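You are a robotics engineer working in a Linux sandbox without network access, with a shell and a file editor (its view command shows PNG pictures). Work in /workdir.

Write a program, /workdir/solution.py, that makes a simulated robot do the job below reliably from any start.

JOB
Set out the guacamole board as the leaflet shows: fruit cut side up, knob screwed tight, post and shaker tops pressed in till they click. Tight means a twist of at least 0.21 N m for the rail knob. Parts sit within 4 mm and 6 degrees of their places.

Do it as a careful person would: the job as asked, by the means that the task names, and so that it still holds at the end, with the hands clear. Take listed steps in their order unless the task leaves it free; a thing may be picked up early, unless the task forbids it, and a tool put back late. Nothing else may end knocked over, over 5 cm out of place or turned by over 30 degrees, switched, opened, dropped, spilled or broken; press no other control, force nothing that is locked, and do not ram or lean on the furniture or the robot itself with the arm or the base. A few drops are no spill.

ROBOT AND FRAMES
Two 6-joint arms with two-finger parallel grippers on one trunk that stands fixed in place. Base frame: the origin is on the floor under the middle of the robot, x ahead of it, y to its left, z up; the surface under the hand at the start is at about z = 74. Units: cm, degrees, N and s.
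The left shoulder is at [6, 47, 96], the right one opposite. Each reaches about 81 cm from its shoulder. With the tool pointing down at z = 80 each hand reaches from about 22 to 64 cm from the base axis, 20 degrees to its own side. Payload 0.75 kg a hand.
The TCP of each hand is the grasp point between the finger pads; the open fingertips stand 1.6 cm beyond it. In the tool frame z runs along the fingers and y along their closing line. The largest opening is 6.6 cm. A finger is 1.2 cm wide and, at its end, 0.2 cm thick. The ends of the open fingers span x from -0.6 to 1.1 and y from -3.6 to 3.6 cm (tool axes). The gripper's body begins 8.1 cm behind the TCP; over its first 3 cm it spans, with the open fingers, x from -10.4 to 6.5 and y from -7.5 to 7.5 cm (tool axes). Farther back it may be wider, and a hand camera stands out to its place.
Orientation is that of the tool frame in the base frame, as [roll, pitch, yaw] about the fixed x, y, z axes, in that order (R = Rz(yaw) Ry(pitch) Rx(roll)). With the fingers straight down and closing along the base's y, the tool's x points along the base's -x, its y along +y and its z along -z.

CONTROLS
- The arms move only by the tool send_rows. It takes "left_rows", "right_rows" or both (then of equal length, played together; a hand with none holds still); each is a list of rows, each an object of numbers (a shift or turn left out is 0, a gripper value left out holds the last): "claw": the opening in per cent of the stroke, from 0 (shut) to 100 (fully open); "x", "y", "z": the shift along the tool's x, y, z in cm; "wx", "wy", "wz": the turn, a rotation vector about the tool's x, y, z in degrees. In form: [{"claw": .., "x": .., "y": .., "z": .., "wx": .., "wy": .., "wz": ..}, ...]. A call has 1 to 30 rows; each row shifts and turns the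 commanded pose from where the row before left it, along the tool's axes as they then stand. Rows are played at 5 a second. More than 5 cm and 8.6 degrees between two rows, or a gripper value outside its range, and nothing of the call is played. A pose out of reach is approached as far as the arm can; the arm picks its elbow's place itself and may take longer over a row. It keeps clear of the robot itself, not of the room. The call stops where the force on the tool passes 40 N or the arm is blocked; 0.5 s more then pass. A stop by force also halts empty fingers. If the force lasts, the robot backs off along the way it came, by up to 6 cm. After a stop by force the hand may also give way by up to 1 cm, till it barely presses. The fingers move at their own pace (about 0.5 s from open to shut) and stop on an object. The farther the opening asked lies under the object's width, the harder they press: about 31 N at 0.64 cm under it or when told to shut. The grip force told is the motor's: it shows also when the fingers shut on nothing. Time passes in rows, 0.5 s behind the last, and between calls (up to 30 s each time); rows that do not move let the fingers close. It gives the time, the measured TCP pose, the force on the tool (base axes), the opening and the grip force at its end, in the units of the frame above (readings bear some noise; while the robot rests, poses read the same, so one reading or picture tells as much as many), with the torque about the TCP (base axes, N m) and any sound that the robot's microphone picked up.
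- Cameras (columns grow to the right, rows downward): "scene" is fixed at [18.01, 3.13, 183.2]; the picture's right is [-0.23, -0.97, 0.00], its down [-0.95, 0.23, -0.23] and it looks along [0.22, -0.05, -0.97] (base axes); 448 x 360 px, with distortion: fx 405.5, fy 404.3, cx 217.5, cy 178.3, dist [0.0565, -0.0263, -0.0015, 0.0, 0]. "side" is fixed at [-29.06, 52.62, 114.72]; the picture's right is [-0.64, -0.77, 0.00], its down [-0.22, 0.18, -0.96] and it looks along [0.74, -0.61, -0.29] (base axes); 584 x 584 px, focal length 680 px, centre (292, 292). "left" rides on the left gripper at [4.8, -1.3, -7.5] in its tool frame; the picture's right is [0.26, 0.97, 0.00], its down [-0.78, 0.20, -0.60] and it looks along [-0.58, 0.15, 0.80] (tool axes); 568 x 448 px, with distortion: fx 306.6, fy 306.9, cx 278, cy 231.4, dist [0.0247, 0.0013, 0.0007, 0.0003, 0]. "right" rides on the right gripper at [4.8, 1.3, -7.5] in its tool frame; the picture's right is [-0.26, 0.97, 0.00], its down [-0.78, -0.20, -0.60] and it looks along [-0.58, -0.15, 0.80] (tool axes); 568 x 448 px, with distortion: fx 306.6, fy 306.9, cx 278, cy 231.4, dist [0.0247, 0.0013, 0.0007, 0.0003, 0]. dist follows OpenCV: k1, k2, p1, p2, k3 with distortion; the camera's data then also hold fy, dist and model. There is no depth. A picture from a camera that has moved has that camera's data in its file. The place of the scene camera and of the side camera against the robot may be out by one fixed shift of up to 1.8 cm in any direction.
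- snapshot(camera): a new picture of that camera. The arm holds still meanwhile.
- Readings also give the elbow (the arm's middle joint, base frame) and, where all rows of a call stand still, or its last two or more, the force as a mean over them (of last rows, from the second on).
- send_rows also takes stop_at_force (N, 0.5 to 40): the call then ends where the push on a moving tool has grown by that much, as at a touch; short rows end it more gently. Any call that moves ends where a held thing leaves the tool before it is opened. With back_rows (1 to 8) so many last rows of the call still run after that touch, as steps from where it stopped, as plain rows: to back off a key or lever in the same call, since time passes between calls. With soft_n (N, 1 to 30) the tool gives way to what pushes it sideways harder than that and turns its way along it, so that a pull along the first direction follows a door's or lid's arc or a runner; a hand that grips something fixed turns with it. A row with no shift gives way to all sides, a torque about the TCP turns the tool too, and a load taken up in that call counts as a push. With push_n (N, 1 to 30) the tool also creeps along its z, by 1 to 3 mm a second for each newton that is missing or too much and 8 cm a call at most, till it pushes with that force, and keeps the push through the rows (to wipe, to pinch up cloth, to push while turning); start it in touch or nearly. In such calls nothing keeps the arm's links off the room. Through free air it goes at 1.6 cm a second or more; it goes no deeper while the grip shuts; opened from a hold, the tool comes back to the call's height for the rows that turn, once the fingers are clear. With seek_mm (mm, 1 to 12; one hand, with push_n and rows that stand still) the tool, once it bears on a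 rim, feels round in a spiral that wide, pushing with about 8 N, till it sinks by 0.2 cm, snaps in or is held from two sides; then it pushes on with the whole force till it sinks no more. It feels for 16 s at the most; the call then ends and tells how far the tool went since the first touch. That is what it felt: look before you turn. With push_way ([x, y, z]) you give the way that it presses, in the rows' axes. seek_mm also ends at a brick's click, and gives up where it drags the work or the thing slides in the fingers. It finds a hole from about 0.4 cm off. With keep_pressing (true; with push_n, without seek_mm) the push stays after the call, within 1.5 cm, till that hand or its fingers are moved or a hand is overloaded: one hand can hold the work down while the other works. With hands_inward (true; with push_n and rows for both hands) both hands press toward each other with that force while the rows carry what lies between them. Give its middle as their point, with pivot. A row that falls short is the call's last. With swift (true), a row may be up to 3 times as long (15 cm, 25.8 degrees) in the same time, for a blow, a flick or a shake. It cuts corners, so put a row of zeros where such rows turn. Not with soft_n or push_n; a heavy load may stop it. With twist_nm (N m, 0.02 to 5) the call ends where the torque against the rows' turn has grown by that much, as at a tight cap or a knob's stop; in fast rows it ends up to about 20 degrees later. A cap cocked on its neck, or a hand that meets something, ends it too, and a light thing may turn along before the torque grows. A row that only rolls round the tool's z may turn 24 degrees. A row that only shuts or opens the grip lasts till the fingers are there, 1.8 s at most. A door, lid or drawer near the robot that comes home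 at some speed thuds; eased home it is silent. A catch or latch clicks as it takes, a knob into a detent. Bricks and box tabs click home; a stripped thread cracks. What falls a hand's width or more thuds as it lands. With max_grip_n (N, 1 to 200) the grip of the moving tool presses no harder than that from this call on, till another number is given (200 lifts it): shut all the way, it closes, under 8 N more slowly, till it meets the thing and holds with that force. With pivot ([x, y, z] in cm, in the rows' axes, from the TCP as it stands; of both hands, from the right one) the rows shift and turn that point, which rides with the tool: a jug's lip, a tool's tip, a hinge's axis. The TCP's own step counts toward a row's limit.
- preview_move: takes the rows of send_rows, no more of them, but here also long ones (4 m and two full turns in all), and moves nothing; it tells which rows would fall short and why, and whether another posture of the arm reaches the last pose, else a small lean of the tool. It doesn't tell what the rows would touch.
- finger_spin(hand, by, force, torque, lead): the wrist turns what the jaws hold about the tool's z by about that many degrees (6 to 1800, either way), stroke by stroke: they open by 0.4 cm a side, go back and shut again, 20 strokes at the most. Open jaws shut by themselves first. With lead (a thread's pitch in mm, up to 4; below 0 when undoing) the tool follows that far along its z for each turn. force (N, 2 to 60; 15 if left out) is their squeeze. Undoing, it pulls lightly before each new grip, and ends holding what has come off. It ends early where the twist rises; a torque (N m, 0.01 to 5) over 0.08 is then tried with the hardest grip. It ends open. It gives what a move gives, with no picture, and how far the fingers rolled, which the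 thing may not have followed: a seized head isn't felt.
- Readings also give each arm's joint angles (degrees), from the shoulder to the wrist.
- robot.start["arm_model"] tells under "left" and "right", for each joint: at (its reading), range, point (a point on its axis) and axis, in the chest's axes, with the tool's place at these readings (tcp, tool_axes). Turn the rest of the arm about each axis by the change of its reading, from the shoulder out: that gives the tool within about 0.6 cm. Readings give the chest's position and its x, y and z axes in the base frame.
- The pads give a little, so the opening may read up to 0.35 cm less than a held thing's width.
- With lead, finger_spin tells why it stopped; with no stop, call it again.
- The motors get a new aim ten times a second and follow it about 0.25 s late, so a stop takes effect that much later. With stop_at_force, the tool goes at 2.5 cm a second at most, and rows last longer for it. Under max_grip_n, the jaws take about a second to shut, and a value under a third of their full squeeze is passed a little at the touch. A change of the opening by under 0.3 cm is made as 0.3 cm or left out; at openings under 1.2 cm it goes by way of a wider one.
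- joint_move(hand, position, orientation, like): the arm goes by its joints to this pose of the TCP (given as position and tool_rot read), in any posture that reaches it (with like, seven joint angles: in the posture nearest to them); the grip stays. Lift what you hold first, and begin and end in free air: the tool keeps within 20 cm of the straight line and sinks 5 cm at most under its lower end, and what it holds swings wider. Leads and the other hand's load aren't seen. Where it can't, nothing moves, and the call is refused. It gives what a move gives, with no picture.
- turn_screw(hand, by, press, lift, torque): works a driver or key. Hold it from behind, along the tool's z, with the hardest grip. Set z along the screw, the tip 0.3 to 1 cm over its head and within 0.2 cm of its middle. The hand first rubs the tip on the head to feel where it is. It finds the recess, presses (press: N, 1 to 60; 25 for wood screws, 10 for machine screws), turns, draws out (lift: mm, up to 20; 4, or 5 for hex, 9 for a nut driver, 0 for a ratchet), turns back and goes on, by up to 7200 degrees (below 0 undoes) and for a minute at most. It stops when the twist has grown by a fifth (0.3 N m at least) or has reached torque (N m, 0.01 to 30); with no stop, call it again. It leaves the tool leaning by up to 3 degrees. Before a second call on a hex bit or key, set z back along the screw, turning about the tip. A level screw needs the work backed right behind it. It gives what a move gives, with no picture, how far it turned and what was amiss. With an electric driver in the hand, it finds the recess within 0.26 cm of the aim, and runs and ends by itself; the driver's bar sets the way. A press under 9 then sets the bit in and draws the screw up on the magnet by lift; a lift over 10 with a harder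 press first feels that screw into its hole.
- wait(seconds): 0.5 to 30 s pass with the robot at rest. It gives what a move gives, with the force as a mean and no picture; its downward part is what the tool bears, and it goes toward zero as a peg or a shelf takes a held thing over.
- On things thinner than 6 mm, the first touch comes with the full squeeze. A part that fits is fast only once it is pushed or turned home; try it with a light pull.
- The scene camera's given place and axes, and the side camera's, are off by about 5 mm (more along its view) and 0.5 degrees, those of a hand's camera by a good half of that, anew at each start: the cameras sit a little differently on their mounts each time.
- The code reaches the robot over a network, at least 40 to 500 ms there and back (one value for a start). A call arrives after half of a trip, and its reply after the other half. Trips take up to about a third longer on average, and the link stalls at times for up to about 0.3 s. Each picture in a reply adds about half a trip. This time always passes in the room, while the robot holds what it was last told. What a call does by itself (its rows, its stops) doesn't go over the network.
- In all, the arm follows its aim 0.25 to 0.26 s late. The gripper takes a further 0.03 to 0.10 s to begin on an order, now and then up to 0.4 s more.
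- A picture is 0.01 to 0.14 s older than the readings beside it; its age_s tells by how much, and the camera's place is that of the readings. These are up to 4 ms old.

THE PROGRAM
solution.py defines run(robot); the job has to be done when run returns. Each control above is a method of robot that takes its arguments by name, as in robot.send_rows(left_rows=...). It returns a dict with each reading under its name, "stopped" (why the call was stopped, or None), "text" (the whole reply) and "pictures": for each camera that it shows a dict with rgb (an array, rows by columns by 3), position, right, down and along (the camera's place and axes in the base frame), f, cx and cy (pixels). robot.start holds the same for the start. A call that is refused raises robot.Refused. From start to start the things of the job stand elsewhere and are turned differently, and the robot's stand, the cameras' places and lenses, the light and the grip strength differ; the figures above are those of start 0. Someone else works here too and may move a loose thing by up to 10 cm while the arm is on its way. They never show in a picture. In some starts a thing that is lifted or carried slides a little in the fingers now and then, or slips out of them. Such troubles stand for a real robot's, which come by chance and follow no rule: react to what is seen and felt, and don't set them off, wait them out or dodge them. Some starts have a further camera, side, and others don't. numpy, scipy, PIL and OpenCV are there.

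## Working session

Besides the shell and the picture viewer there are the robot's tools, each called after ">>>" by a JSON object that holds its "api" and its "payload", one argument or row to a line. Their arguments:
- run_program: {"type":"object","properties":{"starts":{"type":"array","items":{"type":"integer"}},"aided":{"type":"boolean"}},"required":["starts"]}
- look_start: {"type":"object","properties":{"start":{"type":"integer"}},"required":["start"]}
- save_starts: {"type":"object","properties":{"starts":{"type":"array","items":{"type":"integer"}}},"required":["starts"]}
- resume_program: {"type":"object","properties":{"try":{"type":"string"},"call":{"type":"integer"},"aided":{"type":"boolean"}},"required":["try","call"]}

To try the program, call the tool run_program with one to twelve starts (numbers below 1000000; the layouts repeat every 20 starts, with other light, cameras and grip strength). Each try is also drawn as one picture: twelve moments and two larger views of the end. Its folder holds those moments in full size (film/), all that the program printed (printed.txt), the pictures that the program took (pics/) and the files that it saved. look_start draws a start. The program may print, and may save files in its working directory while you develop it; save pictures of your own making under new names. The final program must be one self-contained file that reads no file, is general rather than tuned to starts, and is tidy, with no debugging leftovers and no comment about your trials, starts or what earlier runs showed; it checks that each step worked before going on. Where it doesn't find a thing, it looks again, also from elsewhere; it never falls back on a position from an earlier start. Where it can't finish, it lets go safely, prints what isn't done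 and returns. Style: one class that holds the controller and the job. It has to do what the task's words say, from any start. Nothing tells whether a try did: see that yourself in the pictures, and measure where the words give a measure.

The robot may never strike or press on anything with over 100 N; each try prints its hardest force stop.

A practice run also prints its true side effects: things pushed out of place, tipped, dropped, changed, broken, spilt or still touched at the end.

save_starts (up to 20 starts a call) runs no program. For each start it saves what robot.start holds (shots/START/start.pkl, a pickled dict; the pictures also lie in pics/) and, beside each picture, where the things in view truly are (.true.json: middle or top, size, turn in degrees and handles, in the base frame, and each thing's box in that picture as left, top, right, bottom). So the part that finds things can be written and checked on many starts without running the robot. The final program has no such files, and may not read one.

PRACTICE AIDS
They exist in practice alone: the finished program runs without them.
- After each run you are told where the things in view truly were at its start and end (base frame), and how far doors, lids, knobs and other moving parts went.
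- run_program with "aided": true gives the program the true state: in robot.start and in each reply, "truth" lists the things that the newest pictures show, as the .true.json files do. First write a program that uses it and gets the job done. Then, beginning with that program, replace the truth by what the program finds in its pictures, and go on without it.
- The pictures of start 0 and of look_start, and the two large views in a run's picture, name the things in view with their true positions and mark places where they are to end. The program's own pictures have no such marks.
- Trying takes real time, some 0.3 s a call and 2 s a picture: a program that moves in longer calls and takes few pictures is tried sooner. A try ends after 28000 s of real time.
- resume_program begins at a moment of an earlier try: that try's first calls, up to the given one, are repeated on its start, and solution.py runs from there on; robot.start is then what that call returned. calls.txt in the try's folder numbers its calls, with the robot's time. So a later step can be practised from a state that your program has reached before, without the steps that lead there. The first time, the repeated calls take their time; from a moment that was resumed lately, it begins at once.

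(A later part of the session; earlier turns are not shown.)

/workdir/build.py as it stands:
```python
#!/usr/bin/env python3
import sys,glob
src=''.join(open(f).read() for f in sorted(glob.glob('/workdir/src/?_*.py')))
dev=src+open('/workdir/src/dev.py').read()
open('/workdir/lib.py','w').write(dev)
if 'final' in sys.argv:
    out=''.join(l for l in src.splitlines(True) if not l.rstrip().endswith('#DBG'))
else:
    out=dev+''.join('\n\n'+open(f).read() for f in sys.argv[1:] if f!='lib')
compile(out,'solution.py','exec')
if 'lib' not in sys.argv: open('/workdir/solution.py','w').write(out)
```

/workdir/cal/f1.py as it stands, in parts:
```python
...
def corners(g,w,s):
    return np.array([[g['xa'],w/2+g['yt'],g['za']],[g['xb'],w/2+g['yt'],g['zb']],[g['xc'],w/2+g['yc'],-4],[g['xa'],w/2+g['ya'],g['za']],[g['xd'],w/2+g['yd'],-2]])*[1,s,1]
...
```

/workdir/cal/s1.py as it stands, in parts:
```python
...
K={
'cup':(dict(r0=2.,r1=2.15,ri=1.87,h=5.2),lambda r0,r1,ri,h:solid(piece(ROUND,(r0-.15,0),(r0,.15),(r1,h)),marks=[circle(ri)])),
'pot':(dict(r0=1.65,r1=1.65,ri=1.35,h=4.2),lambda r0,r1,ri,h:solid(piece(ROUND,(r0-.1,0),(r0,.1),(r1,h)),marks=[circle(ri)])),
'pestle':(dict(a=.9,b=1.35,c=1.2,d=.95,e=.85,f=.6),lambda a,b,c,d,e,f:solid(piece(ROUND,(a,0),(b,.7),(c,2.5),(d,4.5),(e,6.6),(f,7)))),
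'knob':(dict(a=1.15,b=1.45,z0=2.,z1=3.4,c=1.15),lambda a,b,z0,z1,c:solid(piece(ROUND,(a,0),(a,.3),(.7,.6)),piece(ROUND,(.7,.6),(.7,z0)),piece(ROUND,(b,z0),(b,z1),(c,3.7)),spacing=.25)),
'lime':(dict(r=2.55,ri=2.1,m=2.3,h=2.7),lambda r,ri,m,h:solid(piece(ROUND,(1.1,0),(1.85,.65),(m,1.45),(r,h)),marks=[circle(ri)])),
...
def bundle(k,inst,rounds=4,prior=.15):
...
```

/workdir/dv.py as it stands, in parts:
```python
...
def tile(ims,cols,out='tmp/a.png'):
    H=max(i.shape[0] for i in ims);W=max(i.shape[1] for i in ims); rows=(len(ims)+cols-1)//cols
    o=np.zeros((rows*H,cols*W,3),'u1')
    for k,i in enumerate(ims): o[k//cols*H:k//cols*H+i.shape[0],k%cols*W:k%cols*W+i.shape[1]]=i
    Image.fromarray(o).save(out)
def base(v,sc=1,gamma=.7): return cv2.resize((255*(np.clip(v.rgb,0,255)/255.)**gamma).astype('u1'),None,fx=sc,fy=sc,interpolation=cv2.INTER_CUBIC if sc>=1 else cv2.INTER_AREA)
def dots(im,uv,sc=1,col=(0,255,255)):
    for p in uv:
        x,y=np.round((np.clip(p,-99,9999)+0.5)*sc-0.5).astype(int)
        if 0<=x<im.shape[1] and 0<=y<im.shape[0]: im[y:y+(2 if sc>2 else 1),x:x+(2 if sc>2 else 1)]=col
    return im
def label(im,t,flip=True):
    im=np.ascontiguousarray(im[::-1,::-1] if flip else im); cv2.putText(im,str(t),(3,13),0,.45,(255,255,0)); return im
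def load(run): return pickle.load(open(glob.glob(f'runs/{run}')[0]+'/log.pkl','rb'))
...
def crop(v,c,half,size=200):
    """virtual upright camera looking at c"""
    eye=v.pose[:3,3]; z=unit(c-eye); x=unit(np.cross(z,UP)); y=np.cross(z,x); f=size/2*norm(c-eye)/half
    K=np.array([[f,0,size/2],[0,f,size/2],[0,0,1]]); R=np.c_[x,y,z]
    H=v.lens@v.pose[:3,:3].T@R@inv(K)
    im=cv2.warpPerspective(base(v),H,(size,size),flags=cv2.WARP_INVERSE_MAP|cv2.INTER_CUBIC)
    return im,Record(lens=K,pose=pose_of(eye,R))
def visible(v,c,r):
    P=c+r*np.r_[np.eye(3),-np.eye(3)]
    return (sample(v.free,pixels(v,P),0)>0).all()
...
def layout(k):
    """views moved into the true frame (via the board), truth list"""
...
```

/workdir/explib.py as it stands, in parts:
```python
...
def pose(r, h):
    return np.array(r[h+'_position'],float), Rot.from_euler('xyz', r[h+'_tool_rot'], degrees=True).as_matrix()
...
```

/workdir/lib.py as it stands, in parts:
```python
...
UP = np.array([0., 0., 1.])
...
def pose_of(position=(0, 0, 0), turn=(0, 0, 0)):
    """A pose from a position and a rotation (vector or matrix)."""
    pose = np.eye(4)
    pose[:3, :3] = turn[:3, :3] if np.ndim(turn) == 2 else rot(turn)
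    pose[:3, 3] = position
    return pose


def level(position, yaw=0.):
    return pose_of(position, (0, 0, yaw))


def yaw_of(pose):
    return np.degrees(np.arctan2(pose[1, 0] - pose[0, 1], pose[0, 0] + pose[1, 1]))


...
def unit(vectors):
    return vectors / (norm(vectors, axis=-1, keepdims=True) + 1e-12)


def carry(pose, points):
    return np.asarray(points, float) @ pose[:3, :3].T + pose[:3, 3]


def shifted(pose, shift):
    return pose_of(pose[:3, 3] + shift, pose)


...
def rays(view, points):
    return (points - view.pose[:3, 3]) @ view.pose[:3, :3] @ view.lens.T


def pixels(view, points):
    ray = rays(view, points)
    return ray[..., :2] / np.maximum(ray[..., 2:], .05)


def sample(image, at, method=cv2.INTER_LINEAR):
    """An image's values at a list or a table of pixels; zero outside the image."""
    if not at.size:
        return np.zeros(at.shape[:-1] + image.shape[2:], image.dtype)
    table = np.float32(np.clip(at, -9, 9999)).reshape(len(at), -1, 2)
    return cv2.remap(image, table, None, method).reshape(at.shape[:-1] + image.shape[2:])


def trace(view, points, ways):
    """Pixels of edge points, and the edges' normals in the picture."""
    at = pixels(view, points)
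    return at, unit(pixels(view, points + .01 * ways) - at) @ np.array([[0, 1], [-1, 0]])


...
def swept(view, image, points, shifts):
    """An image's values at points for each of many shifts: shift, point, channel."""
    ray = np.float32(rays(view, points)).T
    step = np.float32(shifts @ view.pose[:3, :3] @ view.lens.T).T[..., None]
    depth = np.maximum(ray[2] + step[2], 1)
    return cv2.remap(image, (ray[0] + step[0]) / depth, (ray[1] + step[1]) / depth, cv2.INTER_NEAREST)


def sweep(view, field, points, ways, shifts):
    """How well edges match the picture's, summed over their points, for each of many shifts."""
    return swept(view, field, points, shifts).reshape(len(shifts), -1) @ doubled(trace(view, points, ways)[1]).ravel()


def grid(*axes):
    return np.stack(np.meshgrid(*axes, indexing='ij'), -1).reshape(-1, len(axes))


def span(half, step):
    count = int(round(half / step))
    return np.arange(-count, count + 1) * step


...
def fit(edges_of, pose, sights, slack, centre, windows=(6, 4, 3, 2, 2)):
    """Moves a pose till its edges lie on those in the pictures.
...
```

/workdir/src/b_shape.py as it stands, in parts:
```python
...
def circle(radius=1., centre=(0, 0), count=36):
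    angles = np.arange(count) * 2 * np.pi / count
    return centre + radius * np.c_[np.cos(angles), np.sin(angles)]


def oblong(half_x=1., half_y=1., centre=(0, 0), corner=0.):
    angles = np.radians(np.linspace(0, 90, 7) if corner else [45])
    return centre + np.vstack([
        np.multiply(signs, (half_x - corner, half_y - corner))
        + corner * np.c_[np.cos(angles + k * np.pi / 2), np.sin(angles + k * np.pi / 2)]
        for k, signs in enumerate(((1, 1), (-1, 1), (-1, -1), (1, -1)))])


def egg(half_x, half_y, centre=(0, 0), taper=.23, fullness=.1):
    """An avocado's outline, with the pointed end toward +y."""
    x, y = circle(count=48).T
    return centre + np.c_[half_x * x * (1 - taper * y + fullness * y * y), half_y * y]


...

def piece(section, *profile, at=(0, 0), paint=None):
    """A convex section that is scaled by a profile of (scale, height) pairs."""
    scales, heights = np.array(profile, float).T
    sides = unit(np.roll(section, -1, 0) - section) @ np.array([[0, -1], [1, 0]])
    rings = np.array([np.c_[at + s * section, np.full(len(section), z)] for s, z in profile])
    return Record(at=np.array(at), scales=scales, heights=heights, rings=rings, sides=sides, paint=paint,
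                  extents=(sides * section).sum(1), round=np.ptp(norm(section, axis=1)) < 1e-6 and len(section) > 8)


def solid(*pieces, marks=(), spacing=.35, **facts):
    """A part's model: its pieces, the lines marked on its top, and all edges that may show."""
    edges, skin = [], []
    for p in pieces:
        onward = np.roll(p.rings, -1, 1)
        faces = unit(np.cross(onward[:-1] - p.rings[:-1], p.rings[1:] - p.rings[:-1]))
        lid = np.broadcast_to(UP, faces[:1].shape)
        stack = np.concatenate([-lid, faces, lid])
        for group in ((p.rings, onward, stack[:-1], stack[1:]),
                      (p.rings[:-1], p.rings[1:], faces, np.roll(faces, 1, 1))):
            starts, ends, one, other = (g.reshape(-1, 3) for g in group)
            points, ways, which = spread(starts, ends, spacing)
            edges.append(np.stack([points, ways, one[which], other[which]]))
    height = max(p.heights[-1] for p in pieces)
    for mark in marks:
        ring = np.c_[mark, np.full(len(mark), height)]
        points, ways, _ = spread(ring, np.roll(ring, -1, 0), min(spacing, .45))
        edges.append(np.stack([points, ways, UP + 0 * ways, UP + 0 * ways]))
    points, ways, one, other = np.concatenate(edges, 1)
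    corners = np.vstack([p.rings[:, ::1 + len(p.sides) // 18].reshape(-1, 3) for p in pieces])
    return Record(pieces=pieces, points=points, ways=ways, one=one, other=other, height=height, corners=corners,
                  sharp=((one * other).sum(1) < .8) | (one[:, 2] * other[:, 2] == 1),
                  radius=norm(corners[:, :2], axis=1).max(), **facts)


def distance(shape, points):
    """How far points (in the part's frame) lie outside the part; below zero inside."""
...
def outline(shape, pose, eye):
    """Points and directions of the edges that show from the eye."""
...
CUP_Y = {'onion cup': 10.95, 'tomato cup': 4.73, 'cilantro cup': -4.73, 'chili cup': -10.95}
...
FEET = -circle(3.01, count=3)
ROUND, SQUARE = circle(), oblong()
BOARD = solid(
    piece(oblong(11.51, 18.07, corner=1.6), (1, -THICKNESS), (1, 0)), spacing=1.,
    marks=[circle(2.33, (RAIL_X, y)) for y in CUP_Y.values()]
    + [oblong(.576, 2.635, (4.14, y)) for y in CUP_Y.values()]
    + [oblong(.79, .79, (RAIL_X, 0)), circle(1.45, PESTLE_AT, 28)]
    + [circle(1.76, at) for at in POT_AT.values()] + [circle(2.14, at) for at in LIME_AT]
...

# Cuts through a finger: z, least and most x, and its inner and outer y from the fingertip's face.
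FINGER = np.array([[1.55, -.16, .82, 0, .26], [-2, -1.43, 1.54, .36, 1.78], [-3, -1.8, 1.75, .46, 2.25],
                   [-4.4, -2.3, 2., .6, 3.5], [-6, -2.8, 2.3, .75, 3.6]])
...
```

View /workdir/tmp/a.png

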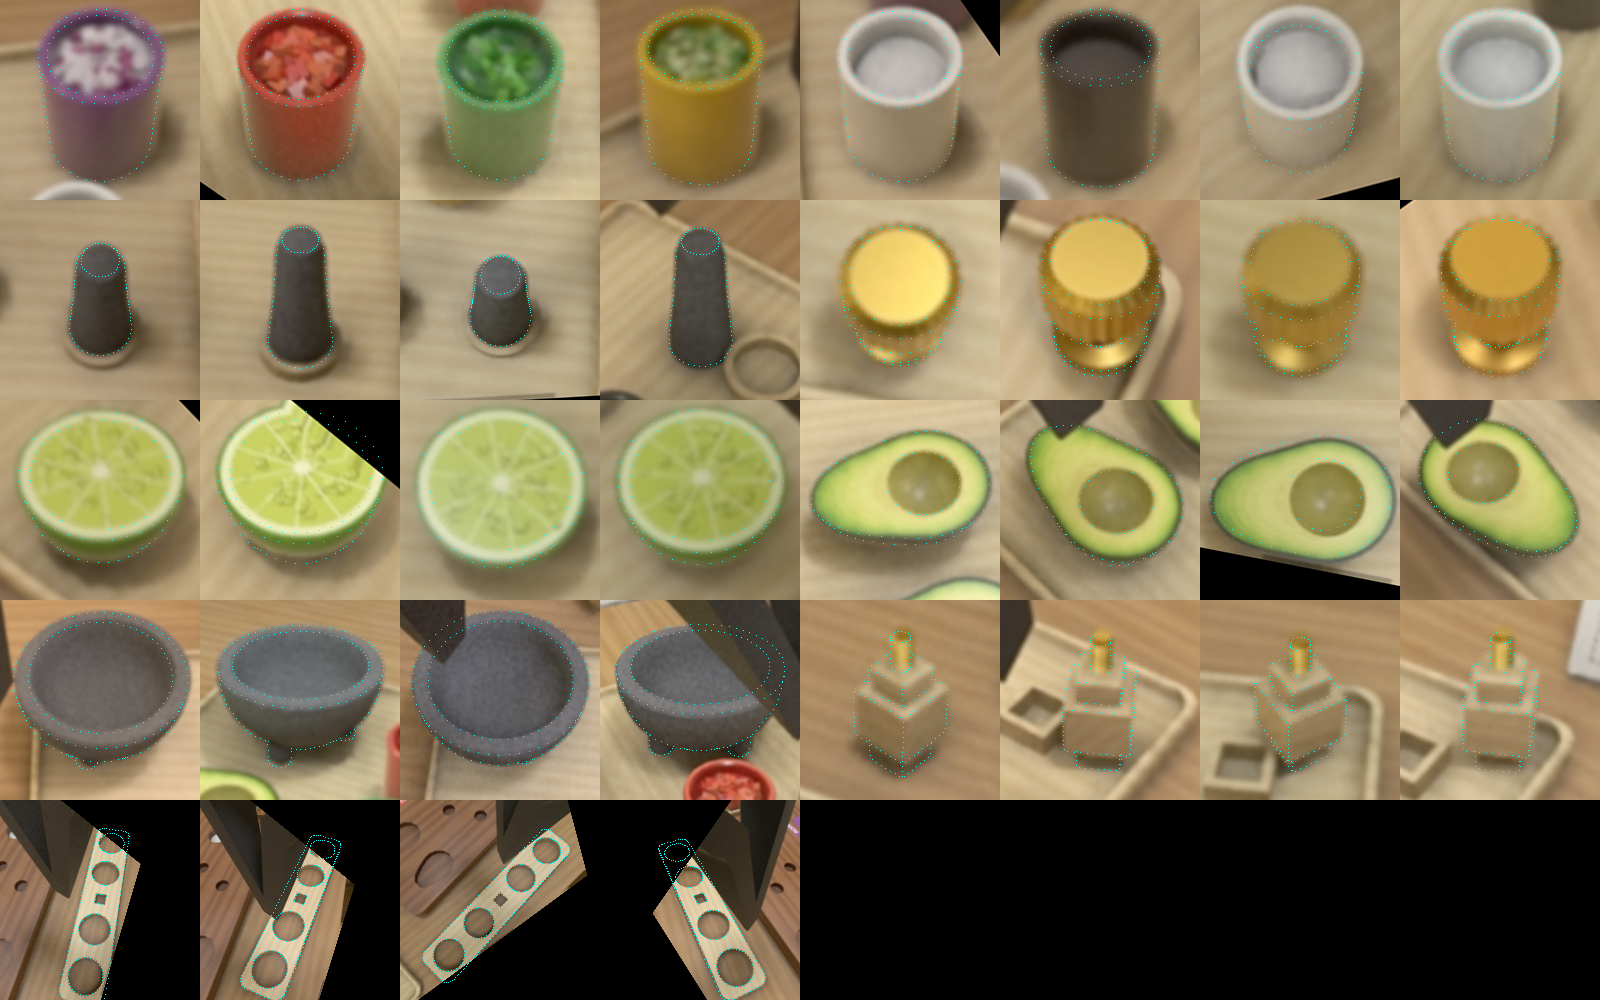

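```bash
cd /workdir && python - <<'E'
s=open('src/b_shape.py').read()
s=s.replace("def piece(section, *profile, at=(0, 0), paint=None):","def piece(section, *profile, at=(0, 0)):").replace(" sides=sides, paint=paint,"," sides=sides,")
s=s.replace("    edges, skin = [], []\n","    edges = []\n")
s=s.replace('''
# Cuts through a finger''','''RAIL = solid(piece(oblong(2.9, 14.05, corner=1.24), (1, 0), (1, 1.2)), spacing=.6, period=180, mass=.08,
             marks=[circle(2.27, (0, y)) for y in CUP_Y.values()] + [oblong(.82, .82)])
POST = solid(piece(SQUARE, (.77, 0), (.77, 1.35)), piece(SQUARE, (1.2, 1.35), (1.2, 3.42)),
             piece(SQUARE, (.78, 3.42), (.78, 4.45)), piece(circle(count=16), (.35, 4.45), (.35, 5.7)),
             spacing=.25, period=90, mass=.02)
KNOB = solid(piece(ROUND, (1.2, 0), (1.2, .3), (.7, .6)), piece(ROUND, (.7, .6), (.7, 2.05)),
             piece(ROUND, (1.46, 2.05), (1.46, 3.39), (1.21, 3.7)), spacing=.25, period=0, mass=.05)
CUP = solid(piece(ROUND, (1.85, 0), (2., .15), (2.16, 5.23)), marks=[circle(1.86)], period=0, mass=.06)
MORTAR = solid(piece(circle(count=60), (2.9, 1.07), (4.22, 2.3), (5.04, 4), (5.25, 5.8)),
               *[piece(circle(count=16), (.77, 0), (.77, 2), at=foot) for foot in FEET],
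               marks=[circle(4.34, count=60)], spacing=.45, period=120, mass=.4)
PESTLE = solid(piece(ROUND, (.9, 0), (1.38, .7), (1.22, 2.5), (1.04, 4.5), (.87, 6.6), (.68, 7)), period=0, mass=.07)
POT = solid(piece(ROUND, (1.55, 0), (1.65, .1), (1.67, 4.2)), marks=[circle(1.4)], period=0, mass=.04)
TOP = solid(piece(ROUND, (1.3, 0), (1.3, .7)), piece(ROUND, (1.72, .7), (1.72, 1.25), (1.42, 1.5)), period=0, mass=.02)
LIME = solid(piece(ROUND, (1.1, 0), (1.8, .65), (2.23, 1.45), (2.48, 2.73)), marks=[circle(2.11)], period=0, mass=.04)
AVOCADO = solid(piece(egg(2.59, 3.97, taper=.27, fullness=.12), (.42, 0), (.72, .65), (.9, 1.45), (1, 2.7)),
                marks=[circle(1.61, (0, -1.03), 28)], spacing=.45, period=360, mass=.07)

# Cuts through a finger''')
open('src/b_shape.py','w').write(s)
E
./build.py lib
cat > tmp/t.py <<'E'
from dv import *
import time
def search(S,poses,V,tiles,n=8):
    sh=grid(span(3,.3),span(3,.3),[0]); out=[]
    for v in V:
        if not hasattr(v,'soft'): v.soft=cv2.GaussianBlur(v.field*v.free[...,None],(0,0),.7 if v.side=='scene' else 2)
    for t in tiles:
        for p in poses:
            st=shifted(p,t); tot=0;cnt=1.
            for v in V:
                if rays(v,st[:3,3])[2]<5 or (v.side!='scene' and norm(v.pose[:3,3]-st[:3,3])>50): continue
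                vis=swept(v,v.free,carry(st,S.corners[::7]),sh).mean(1)
                if not vis.any(): continue
                P,W=outline(S,st,v.pose[:3,3]); k=1+len(P)//70; P,W=P[::k],W[::k]
                tot=tot+sweep(v,v.soft,P,W,sh)/len(P); cnt=cnt+vis
            sc=tot/cnt
            if np.ndim(sc): out.append((sc.max(),shifted(st,sh[sc.argmax()])))
    out.sort(key=lambda e:-e[0]); keep=[]
    for e in out:
        if all(norm(e[1][:3,3]-k[1][:3,3])>2.5 for k in keep): keep.append(e)
    return keep[:n]
ims=[];R={}
for k in range(20):
    V,T,B=layout(k); t0=time.time()
    C=search(TOP,[level((0,0,74.5))],V,grid(np.arange(25,75,5.),np.arange(-60,-20,5.),[0]),14)
    C=[c for c in C if all(norm(c[1][:2,3]-t['centre'][:2])>3 for t in T) and distance(BOARD,carry(inv(B),c[1][:3,3]))>1][:4]
    F=[fit(lambda p,e:outline(TOP,p,e),c[1],[(v,v.free) for v in V[7:14]],[.4,.4,.3,.1,.1,.01],c[1][:3,3]) for c in C]
    print(k,[(round(float(c[0]),2),round(float(f.quality),2),round(float(f.pose[2,3]),1)) for c,f in zip(C,F)],round(time.time()-t0,1))
    R[k]=[f.pose for f in F[:2]]
    for j,f in enumerate(F[:2]):
        c=f.pose[:3,3]+.7*UP; W=[v for v in V[7:14] if visible(v,c,1.7)]
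        v=min(W,key=lambda v:norm(v.pose[:3,3]-c)+40*j*unit(v.pose[:3,3]-c)[2]); ims.append(label(crop(v,c,3,160)[0],k,False))
pickle.dump(R,open('cal/tops.pkl','wb')); tile(ims,8)
E
./py tmp/t.py
```

```text
0 [(0.4, 0.52, 75.0), (0.37, 0.53, 75.0), (0.22, 0.32, 74.3), (0.21, 0.39, 75.0)] 0.4
1 [(0.42, 0.54, 74.7), (0.4, 0.42, 74.7), (0.16, 0.25, 74.1), (0.16, 0.26, 74.1)] 0.4
2 [(0.43, 0.55, 74.8), (0.38, 0.61, 74.7), (0.17, 0.3, 74.3), (0.15, 0.27, 74.4)] 0.4
3 [(0.43, 0.53, 74.9), (0.37, 0.5, 74.9), (0.18, 0.33, 74.4), (0.18, 0.31, 74.2)] 0.4
4 [(0.41, 0.6, 75.1), (0.39, 0.6, 74.9), (0.15, 0.28, 74.0), (0.14, 0.23, 74.2)] 0.4
5 [(0.41, 0.61, 74.9), (0.4, 0.57, 75.0), (0.3, 0.34, 74.3), (0.17, 0.32, 74.5)] 0.4
6 [(0.42, 0.58, 74.5), (0.39, 0.55, 74.9), (0.32, 0.68, 73.9), (0.17, 0.29, 74.1)] 0.4
7 [(0.43, 0.47, 74.7), (0.41, 0.52, 74.8), (0.21, 0.32, 74.2), (0.17, 0.35, 74.5)] 0.4
8 [(0.41, 0.59, 75.0), (0.39, 0.52, 74.9), (0.21, 0.45, 75.2), (0.18, 0.28, 74.1)] 0.4
9 [(0.4, 0.5, 74.9), (0.37, 0.53, 74.5), (0.31, 0.59, 73.9), (0.21, 0.42, 74.8)] 0.4
10 [(0.43, 0.51, 74.7), (0.39, 0.57, 74.9), (0.28, 0.34, 74.3), (0.19, 0.0, 74.5)] 0.4
11 [(0.46, 0.53, 74.9), (0.45, 0.55, 74.7), (0.28, 0.33, 74.5), (0.2, 0.32, 74.2)] 0.4
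12 [(0.42, 0.55, 74.8), (0.4, 0.57, 74.7), (0.16, 0.31, 74.3), (0.15, 0.32, 74.1)] 0.4
13 [(0.43, 0.58, 74.9), (0.39, 0.63, 74.7), (0.27, 0.45, 74.6), (0.23, 0.51, 74.7)] 0.4
14 [(0.43, 0.59, 74.9), (0.35, 0.54, 74.9), (0.3, 0.38, 74.5), (0.19, 0.32, 74.2)] 0.4
15 [(0.38, 0.58, 75.0), (0.36, 0.53, 74.9), (0.29, 0.58, 74.0), (0.16, 0.29, 74.3)] 0.4
16 [(0.42, 0.61, 74.9), (0.42, 0.59, 74.7), (0.17, 0.4, 74.3), (0.15, 0.3, 74.4)] 0.4
17 [(0.38, 0.57, 74.9), (0.38, 0.59, 74.8), (0.27, 0.36, 74.4), (0.15, 0.29, 74.2)] 0.4
18 [(0.43, 0.56, 74.9), (0.42, 0.48, 74.5), (0.29, 0.41, 74.4), (0.19, 0.49, 74.9)] 0.5
19 [(0.44, 0.61, 74.8), (0.4, 0.6, 74.8), (0.38, 0.66, 74.0), (0.16, 0.5, 74.5)] 0.4
```

View /workdir/tmp/a.png

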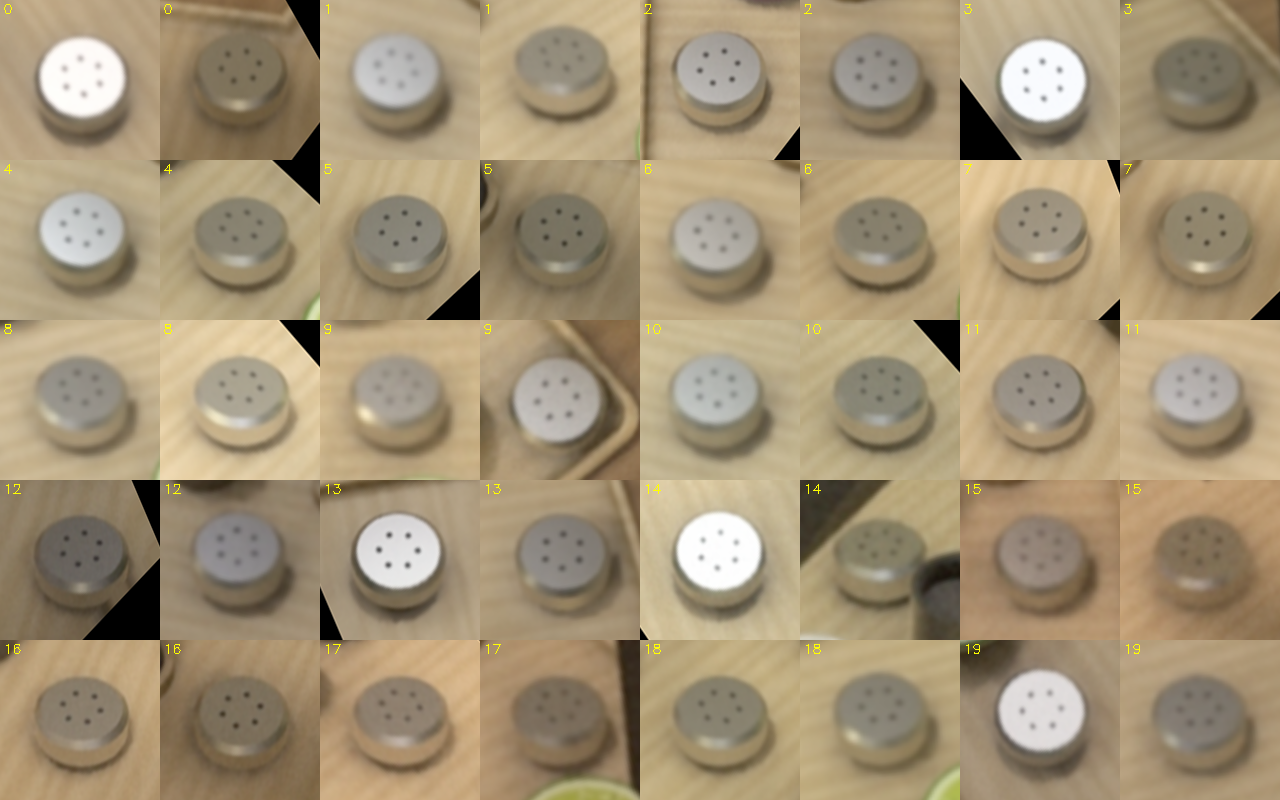

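```bash
cd /workdir && cat > cal/s2.py <<'E'
import sys; sys.path.insert(0,'/workdir/cal')
from s1 import *
K['top']=(dict(z0=.8,z1=1.55,h=1.85,r=1.72,rt=1.45),lambda z0,z1,h,r,rt:solid(piece(ROUND,(1.33,0),(1.33,z0)),piece(ROUND,(r,z0),(r,z1),(rt,h))))
K['ring']=(dict(h=.8,r=1.72,ri=1.45),lambda h,r,ri:solid(piece(ROUND,(r,0),(r,h)),marks=[circle(ri)]))
R=pickle.load(open('cal/tops.pkl','rb')); I=[]; C={}
SH=dict(cup=CUP,pot=POT,pestle=PESTLE,knob=KNOB,lime=LIME,avocado=AVOCADO,mortar=MORTAR,post=POST,rail=RAIL,top=TOP)
wood=grid(span(10,1.),span(17,1.),[0])
rng=np.random.default_rng(0)
for L in range(20):
    V,T,B=layout(L)
    for p in R[L]:
        c=p[:3,3]; I.append([level((*c[:2],74.5)),[v for v in V[7:14] if visible(v,c,1.7) and norm(v.pose[:3,3]-c)<33]])
    ref={}
    for s in ('left','right','scene'):
        X=[sample(v.colour,pixels(v,carry(B,wood)))[sample(v.free,pixels(v,carry(B,wood)),0)>0] for v in V if v.side==s]; ref[s]=np.median(np.vstack(X),0)
    C.setdefault('ref',[]).extend(ref.values())
    for t in T+[dict(name='top',centre=p[:3,3]+.7*UP,tilt=0,yaw=0) for p in R[L]]:
        k=t['name'].split()[-1]
        if k not in SH or t['tilt']>7: continue
        S=SH[k]; pose=level(np.array(t['centre'])-S.height/2*UP,t['yaw']-90)
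        P=rng.uniform((-S.radius,-S.radius,S.height*.3),(S.radius,S.radius,S.height),(3000,3)); P=carry(pose,P[distance(S,P)<-.3][:12])
        for v in V:
            if v.side!='scene' and norm(v.pose[:3,3]-pose[:3,3])>45: continue
            at=pixels(v,P); C.setdefault(t['name'],[]).extend((sample(v.colour,at)-ref[v.side])[sample(v.free,at,0)>0])
    P=rng.uniform((25,-55,74.3),(70,42,74.3),(60,3)); P=P[[all(norm(p[:2]-t['centre'][:2])>7 for t in T) for p in P]]
    for v in V:
        at=pixels(v,P); C.setdefault('bg',[]).extend((sample(v.colour,at)-ref[v.side])[sample(v.free,at,0)>0])
bundle('top',I,5)
pickle.dump(C,open('cal/col.pkl','wb'))
print('ref',np.mean(C['ref'],0),np.std(C.pop('ref'),0))
ims=[]
for n,X in C.items():
    X=np.array(X); print(n,np.median(X,0),np.percentile(X,10,0),np.percentile(X,90,0))
E
./py cal/s2.py
```

```text
Traceback (most recent call last):
  File "/workdir/cal/s2.py", line 28, in <module>
    bundle('top',I,5)
    ~~~~~~^^^^^^^^^^^
  File "/workdir/cal/s1.py", line 36, in bundle
    f=fit(lambda p,e:outline(S,p,e),pose,[(v,v.free) for v in W],[.4,.4,.03,.1,.1,.01 if sym else 4],c,(4,3,2,2)); Q.append(f.quality); C.append(np.r_[f.change[:3]@pose[:3,:3],f.change[5]]); I[3:]=[f.pose]
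  File "/workdir/lib.py", line 387, in fit
    table = np.vstack(parts)
ValueError: need at least one array to concatenate
```

```bash
cd /workdir && sed -i "s/bundle('top',I,5)/bundle('top',[i for i in I if len(i[1])>1],6)/" cal/s2.py && ./py cal/s2.py; cat > tmp/t.py <<'E'
from dv import *
L=pickle.load(open('runs/004_start0/log.pkl','rb'))
S=[l for l in L if l[0]=='snap' and l[2]=='leaf']
print(len(S))
ims=[np.ascontiguousarray(l[3]['rgb'][::-1,::-1]) for l in S]
tile(ims[:6],3)
E
./py tmp/t.py
```

```text
top 24 {'z0': 0.69, 'z1': 1.58, 'h': 1.98, 'r': 1.74, 'rt': 1.53} q [0.63 0.82] off [-0.04  0.01 -0.01 -0.  ] [0.07 0.08 0.05 0.  ]
ref [4.62 0.42 0.38] [0.19 0.1  0.12]
cup rail [ 0.3  -0.2  -0.11] [-0.2  -0.36 -0.24] [ 0.78 -0.1   0.08]
onion cup [-0.04 -0.02 -0.45] [-0.42 -0.31 -0.57] [ 0.51  0.18 -0.22]
tomato cup [-0.24  0.56  0.17] [-0.5   0.33  0.02] [0.1  0.81 0.33]
cilantro cup [-0.34 -0.86 -0.01] [-0.67 -1.18 -0.18] [-0.   -0.64  0.15]
chili cup [-0.15 -0.15  0.51] [-0.39 -0.58  0.02] [ 0.21 -0.06  0.9 ]
stone mortar [-0.27 -0.45 -0.43] [-0.58 -0.49 -0.47] [-0.02 -0.27 -0.2 ]
stone pestle [-0.52 -0.39 -0.36] [-0.74 -0.43 -0.41] [-0.32 -0.22 -0.13]
halved avocado [ 0.22 -0.38  0.16] [-0.21 -0.54 -0.02] [ 0.64 -0.22  0.33]
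halved lime [ 0.35 -0.53  0.15] [ 0.06 -0.56 -0.15] [ 0.67 -0.34  0.34]
salt pot [ 0.48 -0.4  -0.33] [ 0.2  -0.47 -0.44] [ 0.75 -0.27 -0.15]
pepper pot [-0.52 -0.31 -0.2 ] [-0.76 -0.37 -0.36] [-0.32 -0.16 -0.07]
rail post [ 0.13 -0.21 -0.02] [-0.06 -0.28 -0.12] [ 0.44 -0.08  0.15]
rail knob [ 0.18 -0.16  0.41] [-0.26 -0.32  0.17] [ 0.7  -0.    0.58]
top [ 0.21 -0.4  -0.31] [-0.01 -0.47 -0.46] [ 0.9  -0.24 -0.14]
bg [ 0.08 -0.13 -0.02] [-0.21 -0.34 -0.27] [0.51 0.05 0.16]
10
```

View /workdir/tmp/a.png

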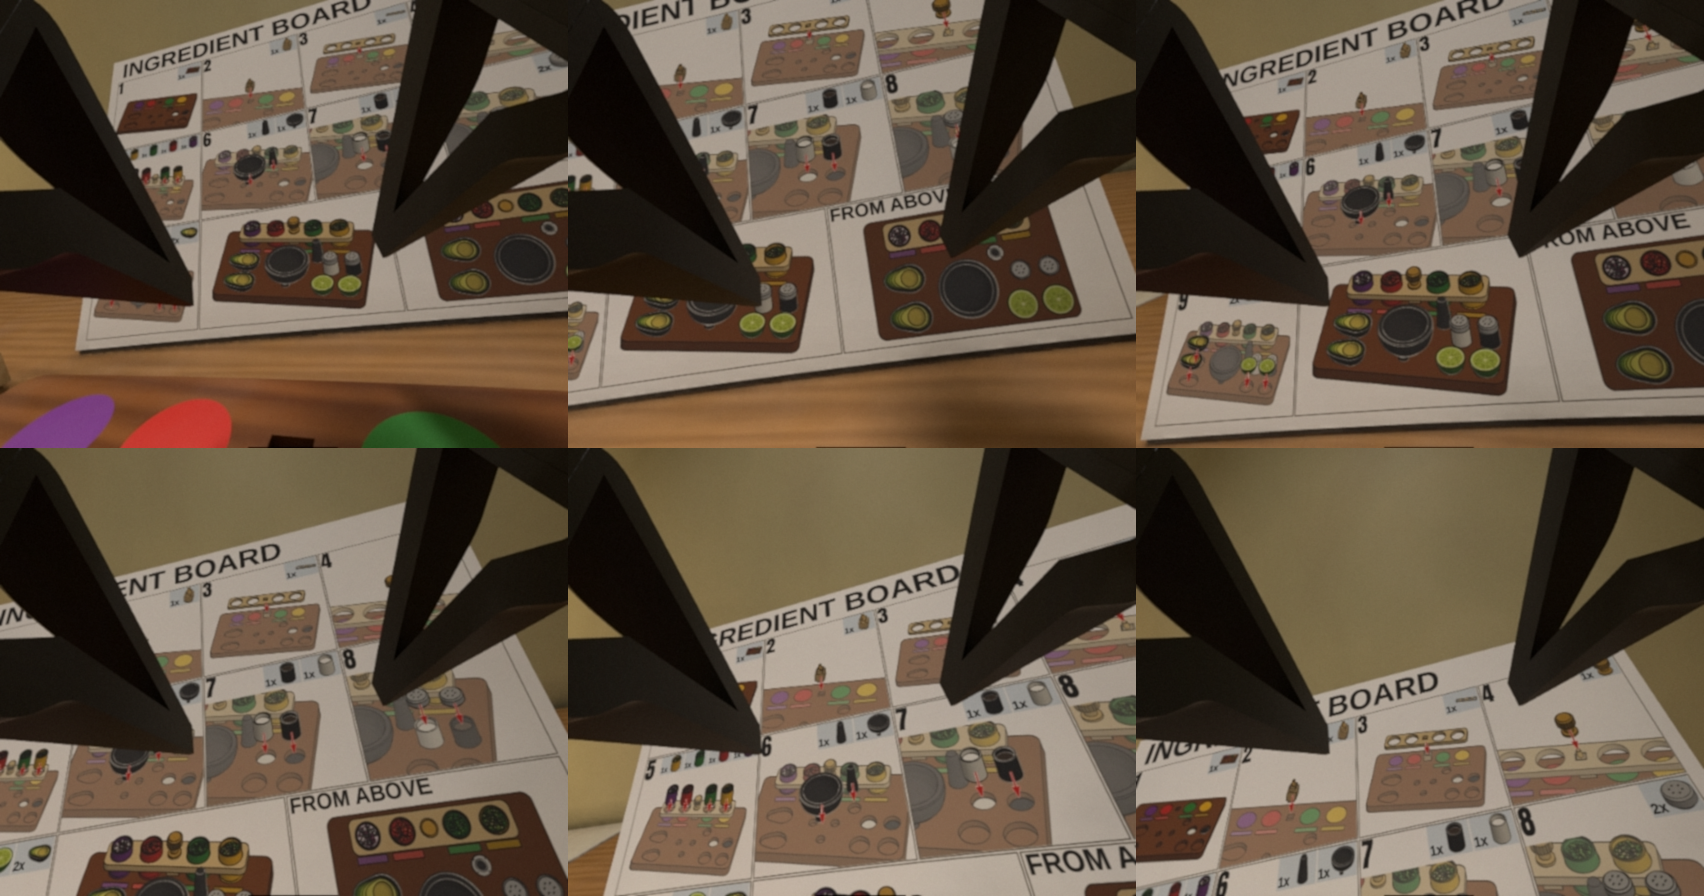

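```bash
cd /workdir && sed -i 's/TOP = solid(piece(ROUND, (1.3, 0), (1.3, .7)), piece(ROUND, (1.72, .7), (1.72, 1.25), (1.42, 1.5))/TOP = solid(piece(ROUND, (1.35, 0), (1.35, .7)), piece(ROUND, (1.72, .7), (1.72, 1.58), (1.5, 1.97))/' src/b_shape.py && ./build.py lib && cat > tmp/t.py <<'E'
from dv import *
from scipy.optimize import minimize
ims=[]
def quad(p,B):
    x,y,yaw,w,h,lean,z0=p
    P=B@level((x,y,-2.35+z0),yaw)@pose_of(turn=(0,lean,0)); R=carry(P,[(0,-w,0),(0,w,0),(0,w,h),(0,-w,h)])
    s=np.linspace(.02,.98,40)[:,None]
    return np.vstack([a+s*(b-a) for a,b in zip(R,np.roll(R,-1,0))]),np.repeat(unit(np.roll(R,-1,0)-R),40,0)
for k in (0,1,2,6,15,19):
    V,T,B=layout(k); best=None
    for sg in (14,7,3,1.5):
        F=[cv2.GaussianBlur(np.float32((abs(v.colour[...,2]-np.percentile(v.colour[...,2],5))<.13)&(v.colour[...,0]>4.5)),(0,0),sg/(3 if v.side=='scene' else 1)) for v in V]
        G=[np.dstack([cv2.Sobel(f,-1,1,0),cv2.Sobel(f,-1,0,1)])*v.free[...,None] for f,v in zip(F,V)]
        def cost(p):
            P,W=quad(p,B); c=0
            for v,g in zip(V,G):
                at,n=trace(v,P,W); sgn=np.sign(((pixels(v,P+.01*(P.mean(0)-P))-at)*n).sum(1)); c-=((sample(g,at)*n).sum(1)*sgn).sum()
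            return c
        p=np.array([17.5,0,0,22,30,15,.3]) if best is None else best
        best=minimize(cost,p,method='Nelder-Mead',options=dict(maxfev=500,initial_simplex=np.vstack([p,p+np.diag([1,2,2,1,2,2,.1])*sg/7]))).x
    print(k,best,yaw_of(B)+best[2],carry(B,(*best[:2],0)))
    v=V[-1]; im=dots(base(v),pixels(v,quad(best,B)[0]))
    H=v.lens@v.pose[:3,:3].T@np.c_[(0,-.2,0),(-.2,0,0),np.array((100,58,74.5))-v.pose[:3,3]]
    im=cv2.warpPerspective(im,H,(640,420),flags=cv2.WARP_INVERSE_MAP|cv2.INTER_CUBIC); im[::50,::5]=0; im[::5,40::50]=0; ims.append(im)
tile(ims,2)
E
./py tmp/t.py
```

```text
0 [18.79  0.24  6.52 21.15 18.55 29.18  0.3 ] 4.58283463536427 [68.19 -8.7  76.35]
1 [18.95 -0.11 -4.56 21.17 18.7  29.9   0.33] 0.45915449576435474 [61.79 -2.45 76.35]
2 [17.36  7.22 -9.81 21.13 17.9  30.84  0.39] -8.2035859018436 [71.66  3.61 76.35]
6 [19.75  2.81  6.61 16.   30.63 27.37  0.  ] 8.099596582097487 [73.87 -0.38 76.35]
15 [17.14  2.75 -0.39 21.13 17.87 29.29  0.19] 1.1726589102430727 [66.86 -4.78 76.35]
19 [16.35  7.42 -5.72 21.19 17.25 28.82  0.2 ] -1.6437063365239046 [70.48 -0.64 76.35]
```

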